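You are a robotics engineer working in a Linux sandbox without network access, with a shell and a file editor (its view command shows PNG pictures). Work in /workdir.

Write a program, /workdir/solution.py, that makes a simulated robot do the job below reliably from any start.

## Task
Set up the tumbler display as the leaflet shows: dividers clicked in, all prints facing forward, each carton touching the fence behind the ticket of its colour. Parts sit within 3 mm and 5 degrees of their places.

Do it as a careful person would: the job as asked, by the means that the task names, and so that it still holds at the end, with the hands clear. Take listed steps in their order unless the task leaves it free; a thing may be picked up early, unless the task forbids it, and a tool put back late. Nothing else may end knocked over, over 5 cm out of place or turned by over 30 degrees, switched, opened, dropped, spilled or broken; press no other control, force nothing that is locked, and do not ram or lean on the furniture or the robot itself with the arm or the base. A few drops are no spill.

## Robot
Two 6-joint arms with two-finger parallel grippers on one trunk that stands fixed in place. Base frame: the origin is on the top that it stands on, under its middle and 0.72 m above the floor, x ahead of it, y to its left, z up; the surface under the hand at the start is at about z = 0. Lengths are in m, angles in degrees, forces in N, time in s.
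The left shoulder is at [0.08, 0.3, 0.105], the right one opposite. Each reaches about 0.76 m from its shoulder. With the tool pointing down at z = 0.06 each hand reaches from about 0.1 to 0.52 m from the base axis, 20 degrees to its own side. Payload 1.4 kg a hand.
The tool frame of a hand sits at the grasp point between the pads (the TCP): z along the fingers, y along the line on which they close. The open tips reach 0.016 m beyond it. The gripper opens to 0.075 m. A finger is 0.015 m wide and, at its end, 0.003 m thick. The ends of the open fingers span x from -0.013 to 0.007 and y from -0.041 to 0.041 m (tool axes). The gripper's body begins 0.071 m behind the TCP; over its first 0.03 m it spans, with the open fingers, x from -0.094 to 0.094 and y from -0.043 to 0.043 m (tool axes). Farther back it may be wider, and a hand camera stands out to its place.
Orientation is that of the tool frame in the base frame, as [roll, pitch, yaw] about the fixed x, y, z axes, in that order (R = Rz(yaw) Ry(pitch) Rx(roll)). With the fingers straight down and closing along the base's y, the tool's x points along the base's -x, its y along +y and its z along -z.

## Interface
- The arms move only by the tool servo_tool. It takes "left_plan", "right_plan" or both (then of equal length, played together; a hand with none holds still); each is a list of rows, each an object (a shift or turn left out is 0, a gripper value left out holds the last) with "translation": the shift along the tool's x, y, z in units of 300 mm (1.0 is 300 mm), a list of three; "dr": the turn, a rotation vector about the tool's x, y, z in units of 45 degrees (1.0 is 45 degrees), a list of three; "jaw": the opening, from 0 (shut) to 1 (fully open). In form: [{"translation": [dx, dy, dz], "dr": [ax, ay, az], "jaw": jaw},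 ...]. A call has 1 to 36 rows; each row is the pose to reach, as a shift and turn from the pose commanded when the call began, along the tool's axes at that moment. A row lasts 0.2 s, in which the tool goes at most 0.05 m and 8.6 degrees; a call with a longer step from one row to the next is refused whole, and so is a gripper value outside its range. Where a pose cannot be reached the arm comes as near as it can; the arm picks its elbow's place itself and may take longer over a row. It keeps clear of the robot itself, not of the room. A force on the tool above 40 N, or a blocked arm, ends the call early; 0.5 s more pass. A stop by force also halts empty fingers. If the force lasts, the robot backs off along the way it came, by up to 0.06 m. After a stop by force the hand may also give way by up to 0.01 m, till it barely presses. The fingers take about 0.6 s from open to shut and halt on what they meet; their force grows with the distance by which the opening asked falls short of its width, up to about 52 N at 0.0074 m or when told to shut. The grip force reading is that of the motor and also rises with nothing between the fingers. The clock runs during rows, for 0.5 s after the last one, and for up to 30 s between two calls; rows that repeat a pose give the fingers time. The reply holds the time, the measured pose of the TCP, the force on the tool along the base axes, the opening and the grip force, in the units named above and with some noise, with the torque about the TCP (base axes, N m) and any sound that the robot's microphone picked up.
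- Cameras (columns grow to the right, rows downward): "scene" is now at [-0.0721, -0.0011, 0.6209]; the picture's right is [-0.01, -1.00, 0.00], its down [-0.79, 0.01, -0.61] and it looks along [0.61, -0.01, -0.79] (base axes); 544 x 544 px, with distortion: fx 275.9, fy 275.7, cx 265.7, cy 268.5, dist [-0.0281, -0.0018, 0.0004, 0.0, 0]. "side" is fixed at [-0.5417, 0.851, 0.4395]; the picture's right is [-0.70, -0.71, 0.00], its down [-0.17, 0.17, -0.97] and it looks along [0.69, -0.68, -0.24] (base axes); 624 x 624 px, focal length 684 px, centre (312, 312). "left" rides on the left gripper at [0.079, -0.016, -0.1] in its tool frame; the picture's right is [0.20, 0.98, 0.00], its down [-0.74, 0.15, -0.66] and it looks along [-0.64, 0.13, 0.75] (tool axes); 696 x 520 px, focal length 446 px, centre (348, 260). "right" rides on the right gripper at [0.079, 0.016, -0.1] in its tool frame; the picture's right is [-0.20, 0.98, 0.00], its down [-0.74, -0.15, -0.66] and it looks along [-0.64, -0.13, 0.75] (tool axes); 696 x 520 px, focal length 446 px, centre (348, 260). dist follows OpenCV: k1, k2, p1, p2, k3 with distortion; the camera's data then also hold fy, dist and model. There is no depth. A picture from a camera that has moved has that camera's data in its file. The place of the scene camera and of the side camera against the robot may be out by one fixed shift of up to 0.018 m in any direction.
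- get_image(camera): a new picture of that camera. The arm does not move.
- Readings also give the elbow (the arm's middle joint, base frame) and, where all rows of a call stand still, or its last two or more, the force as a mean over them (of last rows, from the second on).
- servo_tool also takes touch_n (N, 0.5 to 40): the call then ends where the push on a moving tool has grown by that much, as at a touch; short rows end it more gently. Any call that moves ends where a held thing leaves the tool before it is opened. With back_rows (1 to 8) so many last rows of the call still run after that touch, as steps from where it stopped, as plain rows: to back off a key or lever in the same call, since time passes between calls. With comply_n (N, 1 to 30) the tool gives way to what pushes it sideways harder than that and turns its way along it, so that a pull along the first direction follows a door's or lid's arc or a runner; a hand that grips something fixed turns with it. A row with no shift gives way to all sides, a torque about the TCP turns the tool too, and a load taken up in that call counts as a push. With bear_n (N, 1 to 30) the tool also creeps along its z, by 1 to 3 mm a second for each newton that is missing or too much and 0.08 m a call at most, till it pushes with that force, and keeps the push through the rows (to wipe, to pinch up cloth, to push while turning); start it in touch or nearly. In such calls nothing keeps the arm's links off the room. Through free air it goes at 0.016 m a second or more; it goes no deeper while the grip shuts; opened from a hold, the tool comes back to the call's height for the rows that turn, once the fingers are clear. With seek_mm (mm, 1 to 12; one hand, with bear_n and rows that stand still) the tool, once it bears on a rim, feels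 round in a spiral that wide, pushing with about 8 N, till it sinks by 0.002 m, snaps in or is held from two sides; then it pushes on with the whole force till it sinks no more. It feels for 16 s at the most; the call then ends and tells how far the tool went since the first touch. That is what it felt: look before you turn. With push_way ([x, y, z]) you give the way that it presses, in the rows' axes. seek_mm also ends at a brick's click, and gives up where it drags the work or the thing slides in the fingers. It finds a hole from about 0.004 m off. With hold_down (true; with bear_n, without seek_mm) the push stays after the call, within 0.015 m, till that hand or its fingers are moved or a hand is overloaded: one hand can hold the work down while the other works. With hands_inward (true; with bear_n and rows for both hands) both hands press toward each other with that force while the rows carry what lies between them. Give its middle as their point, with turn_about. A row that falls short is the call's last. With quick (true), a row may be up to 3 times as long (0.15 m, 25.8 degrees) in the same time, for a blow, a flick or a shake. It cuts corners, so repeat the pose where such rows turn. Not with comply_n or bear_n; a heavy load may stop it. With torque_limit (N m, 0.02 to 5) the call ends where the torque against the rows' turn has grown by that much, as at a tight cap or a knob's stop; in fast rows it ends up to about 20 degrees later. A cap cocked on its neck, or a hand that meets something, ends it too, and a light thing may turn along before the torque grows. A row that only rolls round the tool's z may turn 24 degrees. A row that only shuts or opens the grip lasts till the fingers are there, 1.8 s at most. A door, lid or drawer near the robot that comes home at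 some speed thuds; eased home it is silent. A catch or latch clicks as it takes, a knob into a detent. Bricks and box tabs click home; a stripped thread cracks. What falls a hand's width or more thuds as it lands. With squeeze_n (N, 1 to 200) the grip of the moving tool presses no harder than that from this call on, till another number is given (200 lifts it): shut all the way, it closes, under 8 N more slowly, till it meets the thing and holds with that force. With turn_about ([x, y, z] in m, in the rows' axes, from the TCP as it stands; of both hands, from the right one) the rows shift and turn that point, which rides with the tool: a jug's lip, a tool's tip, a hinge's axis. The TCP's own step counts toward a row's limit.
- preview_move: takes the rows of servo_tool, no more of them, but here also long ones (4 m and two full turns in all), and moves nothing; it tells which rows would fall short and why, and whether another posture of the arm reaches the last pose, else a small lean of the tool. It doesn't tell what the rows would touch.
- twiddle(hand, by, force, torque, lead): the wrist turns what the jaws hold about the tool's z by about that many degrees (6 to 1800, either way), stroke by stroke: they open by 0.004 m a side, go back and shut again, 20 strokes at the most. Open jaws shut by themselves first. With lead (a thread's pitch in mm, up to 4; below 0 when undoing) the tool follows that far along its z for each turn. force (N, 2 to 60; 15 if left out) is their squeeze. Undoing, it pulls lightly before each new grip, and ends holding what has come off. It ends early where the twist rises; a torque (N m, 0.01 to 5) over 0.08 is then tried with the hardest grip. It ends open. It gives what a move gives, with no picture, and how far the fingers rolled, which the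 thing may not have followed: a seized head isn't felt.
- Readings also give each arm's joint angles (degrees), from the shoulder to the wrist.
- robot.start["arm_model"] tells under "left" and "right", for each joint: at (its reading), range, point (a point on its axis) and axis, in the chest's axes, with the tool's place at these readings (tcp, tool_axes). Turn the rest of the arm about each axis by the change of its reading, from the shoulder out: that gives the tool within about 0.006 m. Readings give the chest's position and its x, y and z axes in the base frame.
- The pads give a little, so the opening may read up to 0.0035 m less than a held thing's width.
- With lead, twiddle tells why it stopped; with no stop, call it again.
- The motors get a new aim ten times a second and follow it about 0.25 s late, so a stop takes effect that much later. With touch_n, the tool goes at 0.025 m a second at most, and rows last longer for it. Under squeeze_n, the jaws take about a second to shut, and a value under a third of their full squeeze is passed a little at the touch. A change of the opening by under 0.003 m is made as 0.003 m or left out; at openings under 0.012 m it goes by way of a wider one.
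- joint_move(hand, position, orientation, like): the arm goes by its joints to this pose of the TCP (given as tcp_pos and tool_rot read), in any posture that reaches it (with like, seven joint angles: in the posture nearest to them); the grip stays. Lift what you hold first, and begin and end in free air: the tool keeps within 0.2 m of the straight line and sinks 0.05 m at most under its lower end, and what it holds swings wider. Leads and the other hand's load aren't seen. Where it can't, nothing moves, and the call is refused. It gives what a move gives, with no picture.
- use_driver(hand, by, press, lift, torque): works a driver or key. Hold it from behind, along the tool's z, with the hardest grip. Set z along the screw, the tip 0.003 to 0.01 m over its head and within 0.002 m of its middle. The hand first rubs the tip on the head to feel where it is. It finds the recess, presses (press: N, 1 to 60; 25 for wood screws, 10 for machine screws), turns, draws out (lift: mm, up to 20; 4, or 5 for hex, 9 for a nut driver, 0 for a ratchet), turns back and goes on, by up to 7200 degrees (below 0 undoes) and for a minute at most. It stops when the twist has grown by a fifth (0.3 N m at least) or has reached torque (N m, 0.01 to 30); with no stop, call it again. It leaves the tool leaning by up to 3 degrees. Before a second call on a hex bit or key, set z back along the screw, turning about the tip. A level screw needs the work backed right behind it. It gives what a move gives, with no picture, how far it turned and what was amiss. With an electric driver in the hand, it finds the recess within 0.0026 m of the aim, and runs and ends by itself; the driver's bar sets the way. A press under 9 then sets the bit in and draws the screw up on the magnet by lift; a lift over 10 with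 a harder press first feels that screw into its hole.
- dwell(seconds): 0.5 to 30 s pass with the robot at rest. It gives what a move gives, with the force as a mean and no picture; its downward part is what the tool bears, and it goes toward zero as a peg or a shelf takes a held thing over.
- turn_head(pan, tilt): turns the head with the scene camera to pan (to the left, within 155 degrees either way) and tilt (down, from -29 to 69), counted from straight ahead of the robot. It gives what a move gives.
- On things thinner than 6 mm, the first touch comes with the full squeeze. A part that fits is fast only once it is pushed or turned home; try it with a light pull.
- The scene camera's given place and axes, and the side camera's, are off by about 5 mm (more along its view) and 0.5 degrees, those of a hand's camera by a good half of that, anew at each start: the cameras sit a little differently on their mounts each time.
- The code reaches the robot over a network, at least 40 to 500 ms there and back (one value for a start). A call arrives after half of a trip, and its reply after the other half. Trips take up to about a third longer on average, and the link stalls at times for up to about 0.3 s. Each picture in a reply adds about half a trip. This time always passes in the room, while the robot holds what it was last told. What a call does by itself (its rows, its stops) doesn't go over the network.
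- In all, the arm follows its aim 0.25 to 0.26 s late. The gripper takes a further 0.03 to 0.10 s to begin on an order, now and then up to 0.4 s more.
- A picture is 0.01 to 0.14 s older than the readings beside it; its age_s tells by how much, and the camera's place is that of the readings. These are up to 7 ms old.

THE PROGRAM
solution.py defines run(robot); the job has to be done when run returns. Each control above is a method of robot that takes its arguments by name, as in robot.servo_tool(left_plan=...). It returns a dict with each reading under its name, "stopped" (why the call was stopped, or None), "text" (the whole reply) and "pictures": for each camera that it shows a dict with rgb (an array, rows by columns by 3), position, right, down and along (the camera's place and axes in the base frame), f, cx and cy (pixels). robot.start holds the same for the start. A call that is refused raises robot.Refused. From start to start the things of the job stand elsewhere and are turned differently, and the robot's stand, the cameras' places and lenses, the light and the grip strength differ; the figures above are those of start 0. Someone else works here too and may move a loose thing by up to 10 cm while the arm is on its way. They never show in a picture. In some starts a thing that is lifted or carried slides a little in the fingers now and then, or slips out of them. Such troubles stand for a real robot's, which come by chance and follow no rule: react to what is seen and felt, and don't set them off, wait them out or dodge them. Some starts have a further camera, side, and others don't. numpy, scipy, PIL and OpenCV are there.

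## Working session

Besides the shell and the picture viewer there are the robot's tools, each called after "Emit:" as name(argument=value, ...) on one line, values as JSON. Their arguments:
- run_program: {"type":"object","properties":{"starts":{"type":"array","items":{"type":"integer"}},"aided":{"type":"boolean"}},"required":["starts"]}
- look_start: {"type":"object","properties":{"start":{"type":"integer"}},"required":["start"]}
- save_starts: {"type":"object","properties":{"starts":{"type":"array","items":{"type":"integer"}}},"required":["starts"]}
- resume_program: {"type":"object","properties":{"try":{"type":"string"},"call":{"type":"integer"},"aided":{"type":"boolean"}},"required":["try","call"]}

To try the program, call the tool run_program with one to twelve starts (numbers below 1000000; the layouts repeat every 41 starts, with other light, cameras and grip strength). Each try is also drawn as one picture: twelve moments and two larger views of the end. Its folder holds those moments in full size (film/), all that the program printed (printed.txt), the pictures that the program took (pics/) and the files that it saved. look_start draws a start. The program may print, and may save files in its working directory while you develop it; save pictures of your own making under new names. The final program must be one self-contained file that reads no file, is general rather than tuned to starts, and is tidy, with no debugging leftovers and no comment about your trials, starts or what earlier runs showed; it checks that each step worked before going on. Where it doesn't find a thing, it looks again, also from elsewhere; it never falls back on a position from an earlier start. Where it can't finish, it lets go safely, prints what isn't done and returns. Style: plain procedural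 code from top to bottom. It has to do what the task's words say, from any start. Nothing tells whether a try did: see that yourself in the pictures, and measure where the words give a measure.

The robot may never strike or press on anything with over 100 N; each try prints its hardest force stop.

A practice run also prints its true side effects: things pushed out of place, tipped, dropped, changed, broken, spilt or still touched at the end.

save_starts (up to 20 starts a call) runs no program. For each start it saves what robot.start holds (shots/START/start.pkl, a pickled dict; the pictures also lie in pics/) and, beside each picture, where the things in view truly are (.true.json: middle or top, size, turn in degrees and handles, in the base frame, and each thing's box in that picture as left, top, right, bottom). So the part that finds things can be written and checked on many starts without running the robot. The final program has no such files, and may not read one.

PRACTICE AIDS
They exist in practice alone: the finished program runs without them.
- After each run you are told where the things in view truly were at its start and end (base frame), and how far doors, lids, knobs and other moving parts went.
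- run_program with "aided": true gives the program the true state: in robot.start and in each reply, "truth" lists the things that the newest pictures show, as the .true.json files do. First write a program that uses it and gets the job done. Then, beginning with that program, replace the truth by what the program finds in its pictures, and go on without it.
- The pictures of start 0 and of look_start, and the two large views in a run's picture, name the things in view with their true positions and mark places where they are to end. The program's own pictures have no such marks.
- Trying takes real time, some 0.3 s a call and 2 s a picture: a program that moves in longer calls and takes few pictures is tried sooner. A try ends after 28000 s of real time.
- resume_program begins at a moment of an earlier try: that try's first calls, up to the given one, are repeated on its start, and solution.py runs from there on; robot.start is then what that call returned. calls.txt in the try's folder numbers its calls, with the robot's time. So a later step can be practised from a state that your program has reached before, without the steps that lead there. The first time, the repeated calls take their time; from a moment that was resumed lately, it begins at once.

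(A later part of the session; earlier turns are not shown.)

```bash
cd /workdir/runs; grep -v '^    v[0-9]* scene \(deck\|leaflet\|[a-z]* carton\)' 044_start252/out.txt | cut -c1-150 | head -130
```

```text
[('fence', 0), ('carton', -66), ('carton', 0), ('carton', 66), ('ticket', -66), ('ticket', 0), ('ticket', 66)]
    travel left 0 gap [64 107 122 119 52] [51.9] [25 -30 72 48 0 0] [0]
    watch left ('fence', 'header rack') 104 [6.28 6.32 6.69]
    travel left 0 gap [51 122 122 106 68] [50.7] [-44 6 100 79 -25 -45] [0]
    v1 left  header rack ok 0.69/385 z=0.8 [-2.9 1.8 -0.8 | 0.0 0.2 -0.0]
    v1 left  fence MISS 0.07/114 z=0.6 [0.0 0.1 0.1 | -1.2 -0.1 0.0]
    travel left 0 gap [60 102 122 122 52] [51.9] [25 -30 72 48 0 0] [0]
    watch right ('fence', 'header rack') 29 [7.09 10.73 10.85]
    travel right 0 gap [49 92 85 68 46] [46.3] [70 18 94 25 10 29] [0]
    v2 right header rack ok 0.67/410 z=1.3 [-7.1 -0.2 1.9 | 1.2 0.4 0.8]
    v2 right fence MISS 0.42/116 z=3.9 [-0.0 0.3 1.3 | -7.6 -0.3 -0.0]
  find fence True [0.33 0.26 0.25] [301.6 211.9 1.5 | -69.3 -69.2 69.2]
  find fence True [0.51 0.39 0.38] [313.2 206.0 22.5 | -69.0 -69.8 69.8]
    v4 scene fence ok 0.95/69 z=0.1 [0.1 0.7 -0.6 | 0.3 -0.4 -0.6]
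    travel right 0 gap [48 70 86 92 52] [48.0] [-25 -30 72 48 0 0] [0]
    watch left ('fence',) 200 [1.90 1.92 1.98]
    travel left 0 gap [50 122 109 75 55] [50.4] [-42 4 113 75 -27 28] [0]
    v6 left  fence ok 0.85/130 z=0.8 [-0.6 -2.6 2.6 | -2.1 0.7 0.7]
  top fence -0.25207457 [294.7 205.1 22.7 | -1.4 -1.1 90.6]
    travel left 0 gap [55 75 109 122 52] [51.9] [25 -30 72 48 0 0] [0]
    watch right ('fence',) 200 [2.53 2.59 2.69]
    travel right 0 gap [47 92 89 72 56] [47.4] [57 12 110 10 -31 43] [0]
    v7 right fence ok 0.89/154 z=1.2 [-2.6 0.6 -0.8 | -3.2 -0.5 0.5]
  top fence 0.3747359 [294.5 205.8 21.5 | -0.9 1.5 -89.0]
PINCH fence left [294.5 205.8 37.5 | 126.2 128.4 -0.0]
    travel right 0 gap [59 76 90 92 52] [51.9] [-25 -30 72 48 0 0] [0]
    travel left 0 gap [49 122 116 57 38] [37.7] [-30 1 114 65 0 59] [0]
    v8 left  fence ok 0.96/128 z=0.7 [3.6 0.3 1.8 | -0.2 0.3 -0.1]
    settle [-0.0 -0.1 0.2] [0.00 0.00 0.00 0.00 0.00 0.00]
    v9 left  fence ok 0.94/127 z=0.6 [0.4 -0.4 0.2 | -0.2 -0.1 0.0]
    settle [-0.4 -0.3 0.1] [0.00 0.00 0.00 0.00 0.00 0.00]
  pinched 0.0353 [-0.2 -2.9 -1.9 | 0.5 0.1 -0.3] [-0.2 -0.2  4.9]
    v10 left  fence ok 0.92/65 z=0.6 [-0.1 0.4 -0.0 | -0.0 -0.1 0.1]
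    v11 scene fence ok 0.90/141 z=0.8 [1.1 1.7 -0.7 | 0.1 -0.0 -0.1]
  pass on 80 63
    travel left 2 gap [37 67 97 90 28] [28.5] [-72 25 90 65 0 57] [0]
    v12 left  fence ok 0.95/65 z=1.2 [-0.1 1.0 0.1 | -0.0 -0.1 -0.6]
    v13 scene fence ok 0.96/108 z=0.7 [0.7 -1.0 -0.9 | 0.1 0.4 0.1]
  set [0.3 -2.6 0.6 | 0.1 0.0 -0.2] [ 0.1 -1.1  5. ]
    v14 left  fence ok 0.84/122 z=0.8 [1.5 -2.5 -1.9 | 0.1 0.3 -0.1]
    v15 scene fence ok 0.92/110 z=0.8 [-1.0 0.0 -0.7 | 0.0 0.1 0.0]
  perch right 87 14 [0.84 0.65] blue carton [-12.6 -12.6 125.0 | -0.0 -0.0 -38.9]
PINCH fence right [201.9 -30.2 16.7 | -69.1 145.9 12.2]
    travel left 0 gap [27 63 115 123 52] [27.0] [25 -30 72 48 0 0] [0]
    travel right 0 gap [50 92 79 49 29] [29.2] [63 1 120 40 4 11] [0]
    v16 right fence ok 0.99/114 z=0.7 [0.4 -2.8 0.1 | -0.5 0.1 -0.5]
    settle [-0.5 0.6 3.4] [0.00 0.00 0.00 0.00 0.00 0.00]
    settle [-0.4 0.3 0.8] [-0.15 0.33 0.21 -0.33 -0.16 -0.25]
    v17 right fence ok 0.99/125 z=1.1 [-0.2 -0.4 1.0 | -0.3 0.2 -0.1]
    settle [-0.7 0.5 1.0] [-0.15 0.33 0.21 -0.33 -0.16 -0.25]
    settle [0.4 -1.0 -0.7] [-0.25 0.34 0.38 -0.56 -0.12 -0.16]
    settle [-0.5 0.5 -0.6] [-0.06 0.32 0.28 -0.53 0.05 -0.13]
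  pinched 0.0355 [-0.4 0.6 -2.2 | 0.3 -0.2 -0.2] [-0.3 -2.   5. ]
    v18 right fence ok 0.97/72 z=2.4 [0.1 2.4 0.0 | -0.0 -0.1 -0.1]
    v19 scene fence ok 0.95/92 z=0.9 [-0.0 -0.3 0.9 | -0.1 0.0 0.0]
  perch right 87 20 [0.85 0.65] blue carton [-12.6 0.8 125.0 | -0.0 -0.0 -32.1]
  perch right 87 13 [0.84 0.65] blue carton [-12.5 -5.1 125.0 | 0.0 0.0 -42.4]
    travel right 1 gap [27 60 64 72 40] [26.8] [-47 17 71 78 14 43] [0]
RAISE 1 the fence slipped out of the fingers @ perch approach travel drive send check_grips call 58
Trouble: the fence slipped out of the fingers
    travel right 0 gap [67 78 89 92 52] [51.9] [-25 -30 72 48 0 0] [0]
  find fence True [0.35 0.34 0.34] [264.2 -257.1 1.5 | -41.2 -101.3 101.3]
  find fence True [0.48 0.47 0.35] [233.0 -278.6 22.5 | -85.0 34.8 -34.8]
    v21 scene fence ok 0.86/148 z=0.6 [-2.4 2.6 0.2 | -0.1 -0.2 3.4]
    watch right ('fence',) 41 [4.80 5.18 6.00]
    travel right 0 gap [50 56 57 53 43] [43.5] [-38 -46 113 79 -26 100] [0]
    v23 right fence ok 0.86/145 z=4.7 [12.5 53.8 -2.8 | -0.8 0.2 -3.4]
  top fence 0.15418771 [257.3 -274.1 -11.1 | -0.2 -0.7 -44.5]
    travel right 0 gap [42 51 56 57 52] [41.9] [-25 -30 72 48 0 0] [0]
    watch left ('fence',) 200 [16.30 17.17 17.96]
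    travel left 0 gap [49 123 119 108 42] [41.7] [-38 46 42 79 49 -95] [0]
    v24 left  fence MISS 0.61/17 z=0.6 [-7.0 7.6 -4.5 | 0.3 0.8 0.5]
    travel left 0 gap [40 108 119 123 52] [40.3] [25 -30 72 48 0 0] [0]
    watch right ('fence',) 35 [6.11 8.00 8.90]
    travel right 0 gap [52 67 74 70 48] [47.8] [7 -41 113 79 8 -81] [0]
    v25 right fence ok 0.69/119 z=3.4 [-9.3 -4.4 25.1 | 10.7 0.9 -0.3]
  top fence 0.15200305 [254.4 -271.6 -6.9 | 6.7 -4.2 -44.7]
    travel right 0 gap [55 73 74 67 52] [51.9] [-25 -30 72 48 0 0] [0]
    watch left ('fence',) 200 [16.03 16.65 17.18]
    travel left 0 gap [49 123 117 55 59] [35.4] [-51 50 32 66 12 92] [0]
    v26 left  fence MISS 0.59/17 z=1.1 [-5.2 9.9 2.2 | -0.0 0.2 1.0]
    travel left 0 gap [55 53 117 123 52] [32.8] [25 -30 72 48 0 0] [0]
    watch right ('fence',) 49 [6.05 6.12 6.98]
    travel right 0 gap [52 81 92 71 58] [52.5] [11 -32 111 79 23 -76] [0]
    v27 right fence ok 0.88/117 z=1.7 [-1.0 3.7 -7.8 | 3.0 0.1 0.2]
  top fence 0.13726467 [253.9 -271.2 -6.1 | 9.8 -5.6 -44.7]
    travel right 0 gap [56 69 92 81 52] [51.9] [-25 -30 72 48 0 0] [0]
    watch left ('fence',) 200 [16.84 17.05 17.33]
    travel left 0 gap [50 123 121 114 105] [50.4] [-50 26 33 79 19 104] [0]
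    v28 left  fence MISS 0.70/16 z=1.8 [-13.0 -12.6 -17.0 | -0.2 1.4 -0.5]
RAISE 2 no hand can pinch the fence @ run run2 persist do_step pick_up choose_pinch call 86
Trouble: no hand can pinch the fence
    travel left 0 gap [106 114 121 123 52] [51.9] [25 -30 72 48 0 0] [0]
    watch right ('fence',) 41 [11.63 12.41 12.51]
    travel right 0 gap [54 69 76 60 52] [52.2] [7 -41 114 79 10 -56] [0]
    v31 right fence ok 0.68/88 z=1.5 [2.0 -3.1 9.9 | 1.6 -0.8 0.0]
  top fence -0.33423617 [254.4 -270.4 -5.6 | 10.5 -4.3 -44.0]
    travel right 0 gap [52 58 75 68 52] [51.9] [-25 -30 72 48 0 0] [0]
    watch left ('fence',) 200 [16.92 17.56 17.63]
    travel left 0 gap [49 123 117 104 63] [49.2] [-48 51 45 51 60 -106] [0]
    v32 left  fence MISS 0.69/18 z=1.1 [14.3 3.6 4.4 | 1.0 -0.4 -1.1]
    travel left 0 gap [60 104 117 123 52] [51.9] [25 -30 72 48 0 0] [0]
    watch right ('fence',) 43 [5.43 5.97 11.38]
    travel right 0 gap [52 74 88 92 68] [51.8] [-13 -33 106 79 -7 -107] [0]
    v33 right fence ok 0.92/114 z=2.1 [12.6 8.2 4.5 | -3.8 0.6 0.8]
  top fence 0.2668538 [253.5 -269.9 -7.9 | -8.7 -17.2 134.7]
    travel right 0 gap [73 92 92 75 52] [51.9] [-25 -30 72 48 0 0] [0]
    watch left ('fence',) 200 [17.77 17.82 17.86]
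    travel left 0 gap [49 123 118 80 44] [32.8] [-42 50 51 37 60 -94] [0]
    v34 left  fence MISS 0.70/13 z=2.4 [-5.4 -27.3 25.6 | -0.3 1.5 3.4]
    travel left 0 gap [44 82 118 123 52] [31.6] [25 -30 72 48 0 0] [0]
    watch right ('fence',) 48 [5.82 5.88 5.99]
    travel right 0 gap [52 82 92 82 63] [51.9] [-9 -30 108 79 3 -90] [0]
    v35 right fence ok 0.74/114 z=1.2 [-1.4 -0.1 -6.1 | -2.4 0.1 0.3]
  top fence 0.16490884 [253.6 -269.9 -8.4 | -9.6 -19.2 134.5]
    travel right 0 gap [62 82 92 82 52] [51.9] [-25 -30 72 48 0 0] [0]
    watch left ('fence',) 200 [18.08 18.23 18.60]
    travel left 0 gap [50 123 121 115 104] [49.8] [-26 30 50 79 55 -108] [0]
    v36 left  fence MISS 0.57/15 z=1.1 [11.3 -12.3 10.1 | 1.3 0.3 0.1]
RAISE 3 no hand can pinch the fence @ run run2 persist do_step pick_up choose_pinch call 109
Trouble: no hand can pinch the fence
    travel left 0 gap [105 115 121 123 52] [51.9] [25 -30 72 48 0 0] [0]
    watch right ('fence',) 36 [5.47 5.78 5.90]
    travel right 0 gap [51 78 92 90 65] [50.9] [-14 -31 106 79 -6 -105] [0]
    v39 right fence ok 0.90/105 z=0.6 [1.1 0.2 2.0 | -0.3 -0.6 0.1]
  top fence -0.032155413 [253.2 -270.1 -8.5 | -8.1 -20.0 134.6]
    travel right 0 gap [65 89 92 79 52] [51.9] [-25 -30 72 48 0 0] [0]
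    watch left ('fence',) 200 [16.79 16.85 17.95]
    travel left 0 gap [49 123 119 109 48] [47.9] [-38 42 46 79 49 -104] [0]
    v40 left  fence MISS 0.51/15 z=1.0 [21.9 32.2 31.2 | -6.4 4.7 0.6]
```

```bash
cd /workdir; wc -l src/*; cat src/k_fallen.py
```

```text
   185 src/a_geometry.py
    89 src/b_shapes.py
   183 src/c_vision.py
   163 src/d_belief.py
   249 src/e_motion.py
    84 src/f_looking.py
   208 src/f_search.py
   159 src/g_grasps.py
   353 src/h_parts.py
   158 src/i_cartons.py
   179 src/j_deck.py
   195 src/k_fallen.py
   158 src/l_survey.py
   197 src/m_steps.py
    32 src/z_run.py
  2592 total

# ---------------------------------------------------------------- plates that have fallen flat
# Such a plate is pinched by its edges and laid on a carton, so that it juts out and can be taken by its faces.

# The arm's angles with which it shows the underside of a pinched plate to the other hand.
SHOWING = {hand: np.array([25 * SIDE[hand], -15, 110, 5, -50 * SIDE[hand], 0]) * DEG for hand in HANDS}


def pinch_set(kind):
    """Poses of the tool on a lying plate's edges, with the fingertips level with its back; how much each is disliked."""
    x, spin, tilt = np.reshape(np.meshgrid((-0.15, 0, 0.15), np.arange(0, 360, 90 if kind == 'ticket' else 180) * DEG,
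                                           np.arange(-30, 31, 10) * DEG), (3, -1))
    poses = turn(2, spin) @ shift(x * SIZE[kind][0] * MM, 0, 0.005 * np.abs(np.sin(tilt))) @ turn(1, np.pi + tilt)
    return inv(LYING[kind]) @ poses @ shift(z=-0.016), np.abs(x) + tilt ** 2


PINCHES = {kind: pinch_set(kind) for kind in TELLING}


def pinched(name):
    return name not in CARTONS and abs(THINGS[name]['at'][1, 1]) < 0.5


def ease_to_pinch(hand, name, tools):
    """How easily a hand comes down on a lying plate with the tool at each of these poses."""
    poses = np.stack([shift(z=0.003) @ tools, shift(z=0.04) @ tools])
    return ease(hand, poses, HANDLING[THINGS[name]['kind']]['wide'], obstacles(name))


def has_room(name, poses):
    """At which of these poses a plate would lie clear of all but what is under it."""
    return gap(carry(shift(z=0.02) @ poses, THINGS[name]['shape']['points'][::7]), 0, obstacles(name)) > 0.015


def upended(name):
    """A thing's pose on its base, were its top where its foot is thought to be."""
    return THINGS[name]['at'] @ shift(z=SIZE[THINGS[name]['kind']][2] * MM) @ turn(1, np.pi)


def examine(name):
    """Looks closely at how a plate lies; a slight tilt counts as none. Tells whether it is clear where its top is."""
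    kind, vote, looks = THINGS[name]['kind'], 0, 0
    for hand in nearer_first(pose_of(name)[:3, 3]) * 3:
        if (looks < 2 or abs(vote) < 0.3 and looks < 4) and inspect(name, [hand], FACE_ON):
            vote, looks = vote + read_top(take_view(hand), name), looks + 1
            DEV.say('  top', name, vote, f(pose_of(name) @ inv(LYING[kind])))  #D
            if vote < -0.15:
                set_thing(name, None, upended(name), (3, 3, 3, 3, 3, 2))
                vote = -vote
    if looks < 2:
        lose(name)
    lying = LYING[kind] @ turn(2, np.pi * (pose_of(name)[2, 1] > 0))
    under = pose_of(name) @ inv(lying)
    level = place(*under[:2, 3], yaw_of(under), under[2, 3])
    tilt = twist(inv(level) @ under)
    set_thing(name, None, level @ nudge(tilt * (np.abs(tilt) > 3.5 * DEG)) @ lying, (3, 3, 3, 0.5, 0.5, 1.5), seat=None)
    return vote > 0.3


def pinch(hand, name, grasp):
    """Pinches a lying plate by its edges, with the fingertips on what it lies on, and lifts it."""
    kind = THINGS[name]['kind']
    park(other(hand))
    approach(hand, shift(z=0.04) @ pose_of(name) @ grasp, name, HANDLING[kind]['wide'])
    ARMS[hand]['away'] = inv(pose_of(hand)) @ shift(z=0.04) @ pose_of(hand)
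    for z in (0.02, 0.006):
        if not look([hand], name):
            lose(name)
        goal = pose_of(name) @ grasp
        settle(hand, shift(z=z) @ goal, goal[:3, 3] + (0, 0, z))
    glide(hand, [shift(z=0.006) @ goal, goal], 0.003, [np.zeros(6), push((0, 0, -2), shift(*goal[:3, 3]))])
    grip(hand, 0, GENTLE)
    DEV.say('  pinched', ARMS[hand]['width'], f(inv(goal) @ pose_of(hand)), ARMS[hand]['force'])  #D
    if abs(ARMS[hand]['width'] + 0.001 - np.abs(grasp[:3, 1]) @ SIZE[kind] * MM) > 0.003:
        grip(hand, HANDLING[kind]['wide'])
        lose(name)
    set_thing(name, hand, inv(grasp), [0] * 6, retries=0)
    glide(hand, [shift(z=0.04) @ goal])
    look_at_held(hand, name)


def show(hand, name):
    """Holds up a ticket that lay on its face, so that the other hand sees which way round its price is.
    Tells whether it did."""
    travel(hand, SHOWING[hand])
    vote = 0
    for _ in range(4):
        if inspect(name, [other(hand)], FACE_ON):
            vote = read_top(take_view(other(hand)), name)
            DEV.say('  top', name, vote)  #D
            if abs(vote) > 0.2:
                at = upended(name) if vote < 0 else THINGS[name]['at']
                set_thing(name, hand, at @ turn(2, np.pi * (at[2, 1] > 0)), [0] * 6)
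                break
    park(other(hand))
    return abs(vote) > 0.2


def onward_scores(name, poses, goals):
    """For each hand, each of these poses of a plate and each grasp: how well it brings the plate to one of the goals
    (base frame), or else back to its rack."""
    slots = [pose_of(rack) @ slots[name] @ turn(2, [0, np.pi]) for rack, slots in RACKS.items() if name in slots][0]
    scores = [grasp_scores(name, poses, place[None]) for place in (*goals, *slots)]
    return np.maximum(np.max(scores[:-2], 0), np.max(scores[-2:], 0) - 0.2)


def best_perch(hand, name, goals, pinches, liking):
    """How well a hand can lay a plate on a carton so that it can be taken on to one of the goals (base frame).
    Also gives which of the pinches does that, the carton, and the plate's pose on it."""
    kind, count = THINGS[name]['kind'], 1000 + 4000 // len(pinches)
    cartons = RANDOM.choice([carton for carton in CARTONS if not lies(carton)], count)
    x, y = np.clip(RANDOM.uniform(-0.04, 0.04, (2, count)), -0.021, 0.021) * (0.6 if kind == 'fence' else 1)
    ats = (place(x, y, RANDOM.uniform(-np.pi, np.pi, count), 0.125) @ LYING[kind] @ turn(2, np.pi * (pinches[0, 1, 2] < 0)))
    poses = np.array([pose_of(carton) for carton in cartons]) @ ats
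    eases = np.array([ease_to_pinch(hand, name, poses @ grasp) for grasp in pinches]) * has_room(name, poses)
    scores = np.where(eases > 0, np.sqrt(np.abs(eases)) + np.c_[liking], -np.inf)
    some = np.flatnonzero(scores.max(0) > -1)[:25000 // len(GRASPS[kind][0])]
    if not len(some):
        return -np.inf, 0, None, None
    onward = onward_scores(name, poses[some], goals).max((0, 2))
    scores = np.minimum(scores[:, some], onward) + 0.3 * onward
    chosen, k = np.unravel_index(scores.argmax(), scores.shape)
    DEV.say('  perch', hand, len(some), (onward > -1).sum(), g([scores.max(), onward[k]], 2), cartons[some[k]], f(ats[some[k]] @ inv(LYING[kind])))  #D
    return scores.max(), chosen, str(cartons[some[k]]), ats[some[k]]


def choose_pinch(name, goals):
    """The hand and the pinch for a lying plate: if it can be, one that brings it to a perch."""
    pinches, dislike = PINCHES[THINGS[name]['kind']]
    pinches, plans = turn(2, np.pi * (pose_of(name)[2, 1] > 0)) @ pinches, []
    for hand in HANDS:
        eases = ease_to_pinch(hand, name, pose_of(name) @ pinches)
        liking = np.sqrt(np.clip(eases, 0, 0.6)) - 0.8 - dislike
        some = [k for k in np.argsort(-liking) if eases[k] > 0][:16]
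        if some:
            score, chosen, _, _ = best_perch(hand, name, goals, pinches[some], liking[some])
            plans.append((score, liking[some[0]] + RANDOM.uniform(0, 0.3), hand, pinches[some[chosen]]))
    if not plans:
        raise Trouble(f'no hand can pinch the {name}')
    return max(plans, key=lambda plan: plan[:2])[2:]


def pass_on(hand, name):
    """Lays a pinched plate on the table or the dividers' rack; if it can be, where the other hand can pinch it."""
    x, y, yaw = RANDOM.uniform(-1, 1, (3, 1500))
    places = np.concatenate([place(0.27 + 0.19 * x, 0.3 * y, np.pi * yaw),
                             pose_of('divider rack') @ place(0.03 * x, 0.055 * y, np.pi * yaw, 0.0155)[:300]])
    poses = on_a_side(name, places)
    eases = ease_of_held(hand, name, poses)
    if eases.max() <= 0:
        raise Trouble(f'there is no room to lay the {name} down')
    some, kind = np.flatnonzero(eases > 0), THINGS[name]['kind']
    theirs = ease_to_pinch(other(hand), name, places[some, None] @ LYING[kind] @ PINCHES[kind][0]).max(1)
    DEV.say('  pass on', len(some), (theirs > 0).sum())  #D
    set_down(hand, name, poses[some[(np.minimum(eases[some], theirs) + 0.2 * eases[some]).argmax()]])


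def perch(hand, name, goals):
    """Lays a pinched plate on a carton, or else passes it on."""
    plans = [best_perch(hand, name, goals, inv(THINGS[name]['at'])[None], [0]) for _ in range(2)]
    score, _, carton, at = max(plans, key=lambda plan: plan[0])
    if score < -1:
        return pass_on(hand, name)
    set_thing('place', carton, at, [0] * 6)
    approach(hand, shift(z=0.04) @ tool_for(name, np.eye(4)), 'place')
    look_at_held(hand, name)
    eyes = observe(hand, name)
    for z in (0.012, 0.0015):
        measure(eyes, name)
        settle(hand, shift(z=z) @ tool_for(name, np.eye(4)), pose_of('place')[:3, 3] + (0, 0, z))
    set_thing(name, None, pose_of('place'), (2, 2, 1.5, 0.7, 0.7, 2))
    ARMS[hand]['away'] = inv(pose_of(hand)) @ shift(z=0.04) @ pose_of(hand)
    let_go(hand, HANDLING[THINGS[name]['kind']]['wide'])
    if not look(eyes, name):
        lose(name)


def pick_up(name, goals):
    """Gets a plate that lies flat into a hand that can bring it to one of the goals (base frame), or to its rack."""
    known = examine(name)
    for _ in range(5):
        scores = onward_scores(name, pose_of(name)[None], goals)[:, 0]
        if known and scores.max() > -1:
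            k, chosen = np.unravel_index(scores.argmax(), scores.shape)
            DEV.say('PLAN', name, 'perched', scores.max(), HANDS[k], f(GRASPS[THINGS[name]['kind']][0][chosen]))  #D
            park(other(HANDS[k]))
            return take(HANDS[k], name, chosen)
        hand, grasp = choose_pinch(name, goals)
        DEV.say('PINCH', name, hand, f(pose_of(name) @ grasp))  #D
        pinch(hand, name, grasp)
        if not known and THINGS[name]['kind'] == 'ticket':
            known = show(hand, name)
        perch(hand, name, goals)
        known = known or examine(name)
    raise Trouble(f'no hand can take the {name} by its faces')
```

```bash
cd /workdir; cat src/l_survey.py src/m_steps.py src/z_run.py
```

```text
# ---------------------------------------------------------------- looking round

CARTONS = [colour + ' carton' for colour in LANES]
# What stands on the table, with its height.
STANDING = {'header rack': 0.2, 'leaflet stand': 0.27, 'deck': 0.04, 'divider rack': 0.07,
            **dict.fromkeys(CARTONS, 0.13), 'ticket rack': 0.05}


def begin(robot):
    """Sets up what is known of the robot itself."""
    WORLD['robot'] = robot
    for hand in HANDS:
        ARMS[hand] = dict(bias=np.zeros(6), slot=new_slot(), lead=np.zeros(6), trim=np.zeros(6), heard='', away=None,
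                          K=make_view(robot.start['pictures'][hand])['K'])
        WORLD['errors'][ARMS[hand]['slot'], ARMS[hand]['slot']] = np.diag(JOINT_ERRORS ** 2)
        set_thing(hand + ' camera', hand, camera_mount(hand), (3, 3, 3, 0.3, 0.3, 0.3))
        set_thing(hand + ' fingers', hand, np.eye(4), [0] * 6, shape=finger_shape(hand, OPENING))
    set_thing('mast', None, np.eye(4), (9, 9, 9, 0, 0, 0))
    set_thing('head', 'mast', make_view(robot.start['pictures']['scene'])['T'], [0] * 6)
    set_thing('scene camera', 'head', np.eye(4), (3, 3, 5, 0.5, 0.5, 0.5))
    read(robot.start)
    for arm in ARMS.values():
        arm['aim'] = arm['seen'] = arm['q']


def way_up(hand):
    """A way to the parking place that needs no knowledge of the room: the fingertips rise straight up first."""
    start = pose_of(hand)
    heights, tilts = np.meshgrid(np.linspace(0, 0.24 - start[2, 3], 30), np.arange(60) * DEG, indexing='ij')
    q = ik(hand, shift(z=heights) @ start @ turn(1, -tilts))
    way = q[np.arange(30), (np.minimum(slack(q), 3) - tilts).argmax(1)]
    way = np.vstack([true_angles(hand), way[slack(way) > 0]])
    return np.vstack([way, np.linspace(way[-1], PARKED[hand], 60)[1:]])


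def calibrate(hand):
    """Finds where a hand's camera sits from how it sees the fingers."""
    view = take_view(hand)
    locate({**view, 'free': view['bare']}, hand + ' fingers')


def missing():
    names = [*STANDING, *(name for name, thing in THINGS.items() if thing['kind'] in TELLING)]
    return [name for name in names if name not in THINGS or THINGS[name].get('lost') and THINGS[name]['on'] is None]


def find(view, name):
    """Looks for a thing anywhere on the table, or round where it was; a rack comes with its parts.
    A carton that was lost may have fallen over; a plate lies on the table, on a rack or where it was laid."""
    known, kind = name in THINGS, kind_of(name)
    area = (pose_of(name)[:2, 3], 0.25) if known else ((0.3, 0), 0.75)
    rests, sizes = [np.eye(4)] + [LYING['carton']] * (known and name in CARTONS), (50, 50, 0.1, 0.02, 0.02, 10)
    if kind in TELLING:
        rests = shift(z=[0, 0.021] + [pose_of(name)[2, 3]] * int(pose_of(name)[2, 3] > 0.1)) @ LYING[kind]
        sizes = (50, 50, 10, 7, 7, 10)
    rating, T = max((search(view, name, rest, *area) for rest in rests), key=lambda pair: pair[0])
    if rating < 0.35:
        return
    set_thing(name, None, T, sizes, kind=kind, shape=SHAPES[kind])
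    if name in CARTONS:
        THINGS[name].update(colour=name.split()[0], votes=np.zeros(4))
    for part, at in {} if known else RACKS.get(name, {}).items():
        set_thing(part, name, at, IN_SLOT, kind=part.split()[0], shape=SHAPES[part.split()[0]])
        if 'ticket' in part:
            THINGS[part].update(votes=np.zeros(4), paints=np.zeros(3))
    THINGS[name]['lost'] = not locate(view, name, False)
    for part in [name] + riders_of(name):
        if 'votes' in THINGS[part]:
            read_print(view, part)


def nearer_first(point):
    return sorted(HANDS, key=lambda hand: norm(point[:2] - BASE[hand][:2]))


def survey():
    """Finds what is missing: with the head, which turns if need be, and where that can't see, with a free hand."""
    robot, (pan, tilt) = WORLD['robot'], WORLD['robot'].start['head pan, tilt']
    for swing in (0, 30, -30):
        if missing():
            if swing:
                robot.turn_head(pan=pan + swing, tilt=tilt)
            view = take_view('scene')
            for name in missing():
                find(view, name)
            if swing:
                robot.turn_head(pan=pan, tilt=tilt)
    table, view = spots(range(75, 600, 25), range(-650, 651, 25), [20]), None
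    table = table[np.min([norm(table - BASE[hand], axis=1) for hand in HANDS], 0) < 0.55]
    table = table[gap(table[:, None], 0, obstacles(*missing())[1:]) > 0]
    need = np.where(gap(table[:, None], 0, boxes_of(set(missing()) & set(THINGS))) < 0.1, 8.0, 1.0)
    for _ in range(12):
        if set(missing()) <= {'leaflet stand'}:
            break
        need[visible(view or take_view('scene'), table)] *= 0.25
        around = norm(table[:, None] - table, axis=2) < 0.08
        k = (around @ need).argmax()
        need[around[k]] *= 0.4
        set_thing('spot', None, shift(*table[k, :2]), [0] * 6, shape=SHAPES['spot'])
        WORLD['unknown'] = [box(shift(0.65), (1000, 2000, max(STANDING.get(name, 0.04) for name in missing()) / MM))]
        for hand in nearer_first(table[k]):
            if not riders_of(hand) and watch(hand, 'spot'):
                view = take_view(hand)
                for name in sorted(set(STANDING) & set(THINGS), key=lambda name: name in missing()):
                    if THINGS[name]['on'] is None and locate(view, name):
                        THINGS[name]['lost'] = False
                for name in missing():
                    find(view, name)
                park(hand)
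                break
        WORLD['unknown'] = []
    if 'leaflet stand' in THINGS:
        THINGS['leaflet stand']['lost'] = False
    for name in set(missing()) - {'leaflet stand'}:
        raise Trouble(f'the {name} is nowhere to be seen')


def inspect(name, hands, facing=ANYHOW):
    """Takes a close look at a thing with the first of these hands that can. Tells whether it was seen."""
    for hand in hands:
        if not riders_of(hand):
            base = THINGS[name]['on']
            if base in HANDS:
                base = None
            else:
                park(other(hand))
            if watch(hand, name, *[base] * bool(base), facing=facing):
                parts = [part for part in riders_of(base or name) if 'votes' in THINGS[part] and part != name]
                return name in look([hand], *[base] * bool(base), name, *parts)
    return False


def read_tickets():
    """Looks at the tickets in their rack for their colours and their fronts. Tells whether the colours are clear."""
    tickets = list(RACKS['ticket rack'])
    for name in riders_of('ticket rack') * 2:
        if THINGS[name]['votes'].max() < 0.25 or THINGS[name]['paints'].max() < 0.5:
            inspect(name, nearer_first(pose_of(name)[:3, 3]), FACE_ON)
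    usual, paints = np.sign(sum(THINGS[name]['votes'] for name in tickets)), np.array([THINGS[name]['paints'] for name in tickets])
    colours = linear_sum_assignment(-paints)[1]
    for name, colour in zip(tickets, colours):
        THINGS[name].update(colour=list(LANES)[colour], votes=THINGS[name]['votes'] + 0.2 * usual)
        face_front(name)
        DEV.say('  ticket', name, THINGS[name]['colour'], g(THINGS[name]['paints']), g(THINGS[name]['votes'], 2))  #D
    return np.median(paints[range(3), colours]) > 0.4


def get_to_know():
    """Looks closely at all things of the job, for their exact places, their colours and their fronts."""
    survey()
    for hand in HANDS:
        inspect('deck', [hand])
    for name in ('divider rack', 'header rack', 'ticket rack'):
        hands = nearer_first(pose_of(name)[:3, 3])
        if not inspect(name, hands, FACE_ON if name == 'ticket rack' else ANYHOW):
            inspect(name, hands[::-1])
    read_tickets()

# ---------------------------------------------------------------- the steps


def held():
    """The hands that hold a part, each with that part."""
    return [(hand, name) for hand in HANDS for name in riders_of(hand)]


def ease_of_held(hand, name, places):
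    """How easily a held part gets to each of these places with the grip that the hand has on it."""
    kind, grasp = THINGS[name]['kind'], (inv(THINGS[name]['at'])[None], 0, ARMS[hand]['away'][None])
    if pinched(name):
        return ease_to_pinch(hand, name, places @ grasp[0]) * has_room(name, places)
    return ease(hand, setting(kind, places[:, None], grasp), HANDLING[kind]['loose'], obstacles(), PRESS.get(kind))[:, 0]


def set_in(hand, name, base, goal, depth):
    set_thing('place', base, goal, [0] * 6, depth=depth)
    THINGS[name].update(home=goal, nudges=0)
    park(other(hand))
    {'carton': shelve, 'ticket': insert_ticket}.get(THINGS[name]['kind'], insert)(hand, name)


def in_rack(hand, name):
    """The rack of a held plate, its place there and the depth of that slot; None if the hand can't bring it there."""
    for rack in [rack for rack, slots in RACKS.items() if name in slots]:
        places = RACKS[rack][name] @ turn(2, [0, np.pi])
        eases = ease_of_held(hand, name, pose_of(rack) @ places)
        if eases.max() > 0:
            return rack, places[eases.argmax()], SHAPES[rack]['blocks'][0][0][2] * MM - places[0, 2, 3]
    return None


def lay_down(hand, name):
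    """Puts a held part on a free spot of the table; on its side, if it can't be stood there."""
    look_at_held(hand, name)
    places = free_places(name)
    if ease_of_held(hand, name, places).max() <= 0:
        places = np.concatenate([places, on_a_side(name, places)])
    set_down(hand, name, places[ease_of_held(hand, name, places).argmax()])


def put_back(hand, name):
    """Puts a held part back: a plate in its rack if the hand gets there, else on the table."""
    DEV.say('PUT BACK', name)  #D
    if in_rack(hand, name):
        set_in(hand, name, *in_rack(hand, name))
    else:
        lay_down(hand, name)


def fetch(kind, x):
    """Takes a part for a step. A carton that no grasp brings straight to its place is turned on the table first."""
    goals, aside = homes(kind, x), []
    for turns in range(6):
        for name in parts_for(kind, x) * 3 * (kind == 'carton'):
            if not face_front(name):
                inspect(name, nearer_first(pose_of(name)[:3, 3]), FACE_ON)
                face_front(name)
        plans = {name: best_grasp(name, pose_of('deck') @ goals) for name in parts_for(kind, x)}
        name = max(plans, key=lambda name: plans[name][0] + 9 * (THINGS[name]['on'] == 'deck'))
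        score, hand, chosen, _ = plans[name]
        if kind != 'carton' or in_lane(name) or score > 0.5 or turns == 5:
            break
        spot, better = free_spot(name, pose_of('deck') @ goals[0])
        if better > score + 0.2:
            move_carton(name, spot)
        elif score > -1 or not make_room(name, 0.16, aside):
            break
    DEV.say('PLAN', name, x, score, hand, f(GRASPS[kind][0][chosen]))  #D
    if score < -1:
        raise Trouble(f'no hand can bring the {name} to its place')
    park(other(hand))
    take(hand, name, chosen)


def check_table():
    """Looks whether the loose things still stand where they were, and finds them again if they don't."""
    view = take_view('scene')
    for name in ['deck', 'leaflet stand'] + CARTONS:
        if name in THINGS and THINGS[name]['on'] is None and not locate(view, name):
            THINGS[name]['lost'] |= visible(view, carry(pose_of(name), marks_of(name, np.eye(4))[0][1])).mean() > 0.5
    survey()


def do_step(steps):
    """Does the first of these steps of the leaflet."""
    kind, x = steps[0]
    goals = homes(kind, x)
    check_table()
    for hand, name in held():
        if pinched(name):
            pass_on(hand, name)
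    for name in filter(lies, parts_for(kind, x)):
        if kind in PINCHES and not held():
            pick_up(name, pose_of('deck') @ goals)
    for hand, name in held():
        if kind == 'carton':
            face_front(name)
        THINGS[name]['retries'] += 1
        awkward = THINGS[name]['retries'] > 2 or ease_of_held(hand, name, pose_of('deck') @ goals).max() <= 0
        if name not in parts_for(kind, x) or awkward and (name in CARTONS or in_rack(hand, name)):
            put_back(hand, name)
    for name in parts_for(kind, x):
        if kind == 'ticket' and THINGS[name]['on'] == 'deck':
            straighten(name)
            return THINGS[name].update(done=steps[0])
    if not held():
        for name in filter(lies, CARTONS):
            stand_up(name)
        if kind == 'ticket' and len(riders_of('ticket rack')) == 3 and not read_tickets():
            for name in riders_of('ticket rack') + ['ticket rack']:
                del THINGS[name]
            raise Trouble('the tickets are not where they seemed to be')
        arrange(steps)
        fetch(kind, x)
    hand, name = held()[0]
    set_in(hand, name, 'deck', goals[ease_of_held(hand, name, pose_of('deck') @ goals).argmax()], HANDLING[kind]['depth'])
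    THINGS[name].update(done=steps[0], home=goals[0])
    DEV.say('DONE', name, f(offset(name)))  #D


def review(*kinds):
    """Looks over the parts of these kinds, and stands upright what leans. Gives the steps that have to be done again."""
    check_table()
    for kind in kinds:
        names = [name for name, thing in THINGS.items() if thing['kind'] == kind and thing.get('done')]
        for name in names if kind in NUDGES else ():
            straighten(name)
        wrong = [name for name in names if kind not in NUDGES and not check_seat(name)]
        DEV.say('REVIEW', kind, wrong)  #D
        if wrong:
            return [THINGS[name].pop('done') for name in wrong]
    return []


def get_clear(hand):
    """Takes a hand away from where it was working and parks it. It keeps what it holds, but for a carton in its lane."""
    arm = ARMS[hand]
    with suppress(Trouble):
        for name in riders_of(hand):
            rise = 0.018 - pose_of(name)[2, 3] if in_lane(name) else max(0.005, 0.06 - pose_of(name)[2, 3])
            glide(hand, [shift(z=rise) @ pose_of(hand)])
            if in_lane(name):
                set_thing(name, 'deck', inv(pose_of('deck')) @ pose_of(name), (3, 5, 3, 3, 3, 3))
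        if not riders_of(hand) and arm['away'] is not None:
            let_go(hand, min(OPENING, arm['width'] + 0.015))
    with suppress(Trouble):
        park(hand)


def back_in_seat(name):
    """Looks whether a plate that slipped has dropped back into its slot."""
    thing = THINGS[name]
    fell, looks = thing['at'], []
    for hand in nearer_first(pose_of(name)[:3, 3]) * 2:
        if sum(looks) < 2 and looks.count(False) < 2:
            set_thing(name, *thing['seat'], IN_SLOT)
            looks.append(inspect(name, [hand, other(hand)], FACE_ON))
    thing['lost'] = sum(looks) < 2
    if thing['lost']:
        set_thing(name, None, fell, ON_TABLE)


def recover():
    """Gets the hands clear after something went wrong, and finds again what is lost."""
    WORLD['unknown'] = []
    for hand in sorted(HANDS, key=lambda hand: ARMS[hand]['away'] is not None):
        get_clear(hand)
    for _, name in held():
        THINGS[name]['lost'] = False
        slid(name, SLID)
    for name, thing in list(THINGS.items()):
        if thing.get('lost') and thing['on'] is None and thing.get('seat'):
            back_in_seat(name)
    check_table()
    for name in [name for name, thing in THINGS.items() if thing.get('lost') and name not in missing()]:
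        doubt(name, (3, 1, 5, 5, 3, 1))
        for hands in (nearer_first(pose_of(name)[:3, 3]), nearer_first(pose_of(name)[:3, 3])[::-1]):
            if THINGS[name]['lost'] and inspect(name, hands):
                THINGS[name]['lost'] = False
        if THINGS[name]['lost'] and THINGS[name]['on'] is None:
            lose(name)


def persist(action, *arguments):
    """Does something, and after trouble tries it again."""
    for attempt in range(8):
        try:
            if attempt:
                recover()
            return action(*arguments)
        except (Trouble, WORLD['robot'].Refused) as trouble:
            print('Trouble:', trouble)
            last = trouble
    raise Trouble(last)

def set_up(steps):
    """Works off the steps. The display is looked over once the cartons are in, and again at the end."""
    for hand in HANDS:
        drive(hand, way_up(hand), 0.025, 7)
        calibrate(hand)
    persist(get_to_know)
    for _ in range(2 * len(STEPS)):
        persist(do_step, steps)
        if steps.pop(0)[0] == 'carton' and steps == STEPS[-3:]:
            steps[:0] = persist(review, 'carton', 'fence')
        if not steps:
            steps[:0] = persist(review, 'carton', 'header', 'fence', 'ticket', 'carton')
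        if not steps:
            return
    raise Trouble('parts keep coming out of place')


def run(robot):
    begin(robot)
    steps = list(STEPS)
    try:
        set_up(steps)
        print('The display is set up.')
    except (Trouble, robot.Refused) as trouble:
        left = ', '.join(f'the {kind} at {x} mm' for kind, x in steps)
        print(f'Not done: {left or "the last check"} ({trouble}).')
    for action in (put_back, lay_down):
        with suppress(Trouble):
            persist(lambda: [action(hand, name) for hand, name in held()])
    for hand in HANDS:
        get_clear(hand)
```

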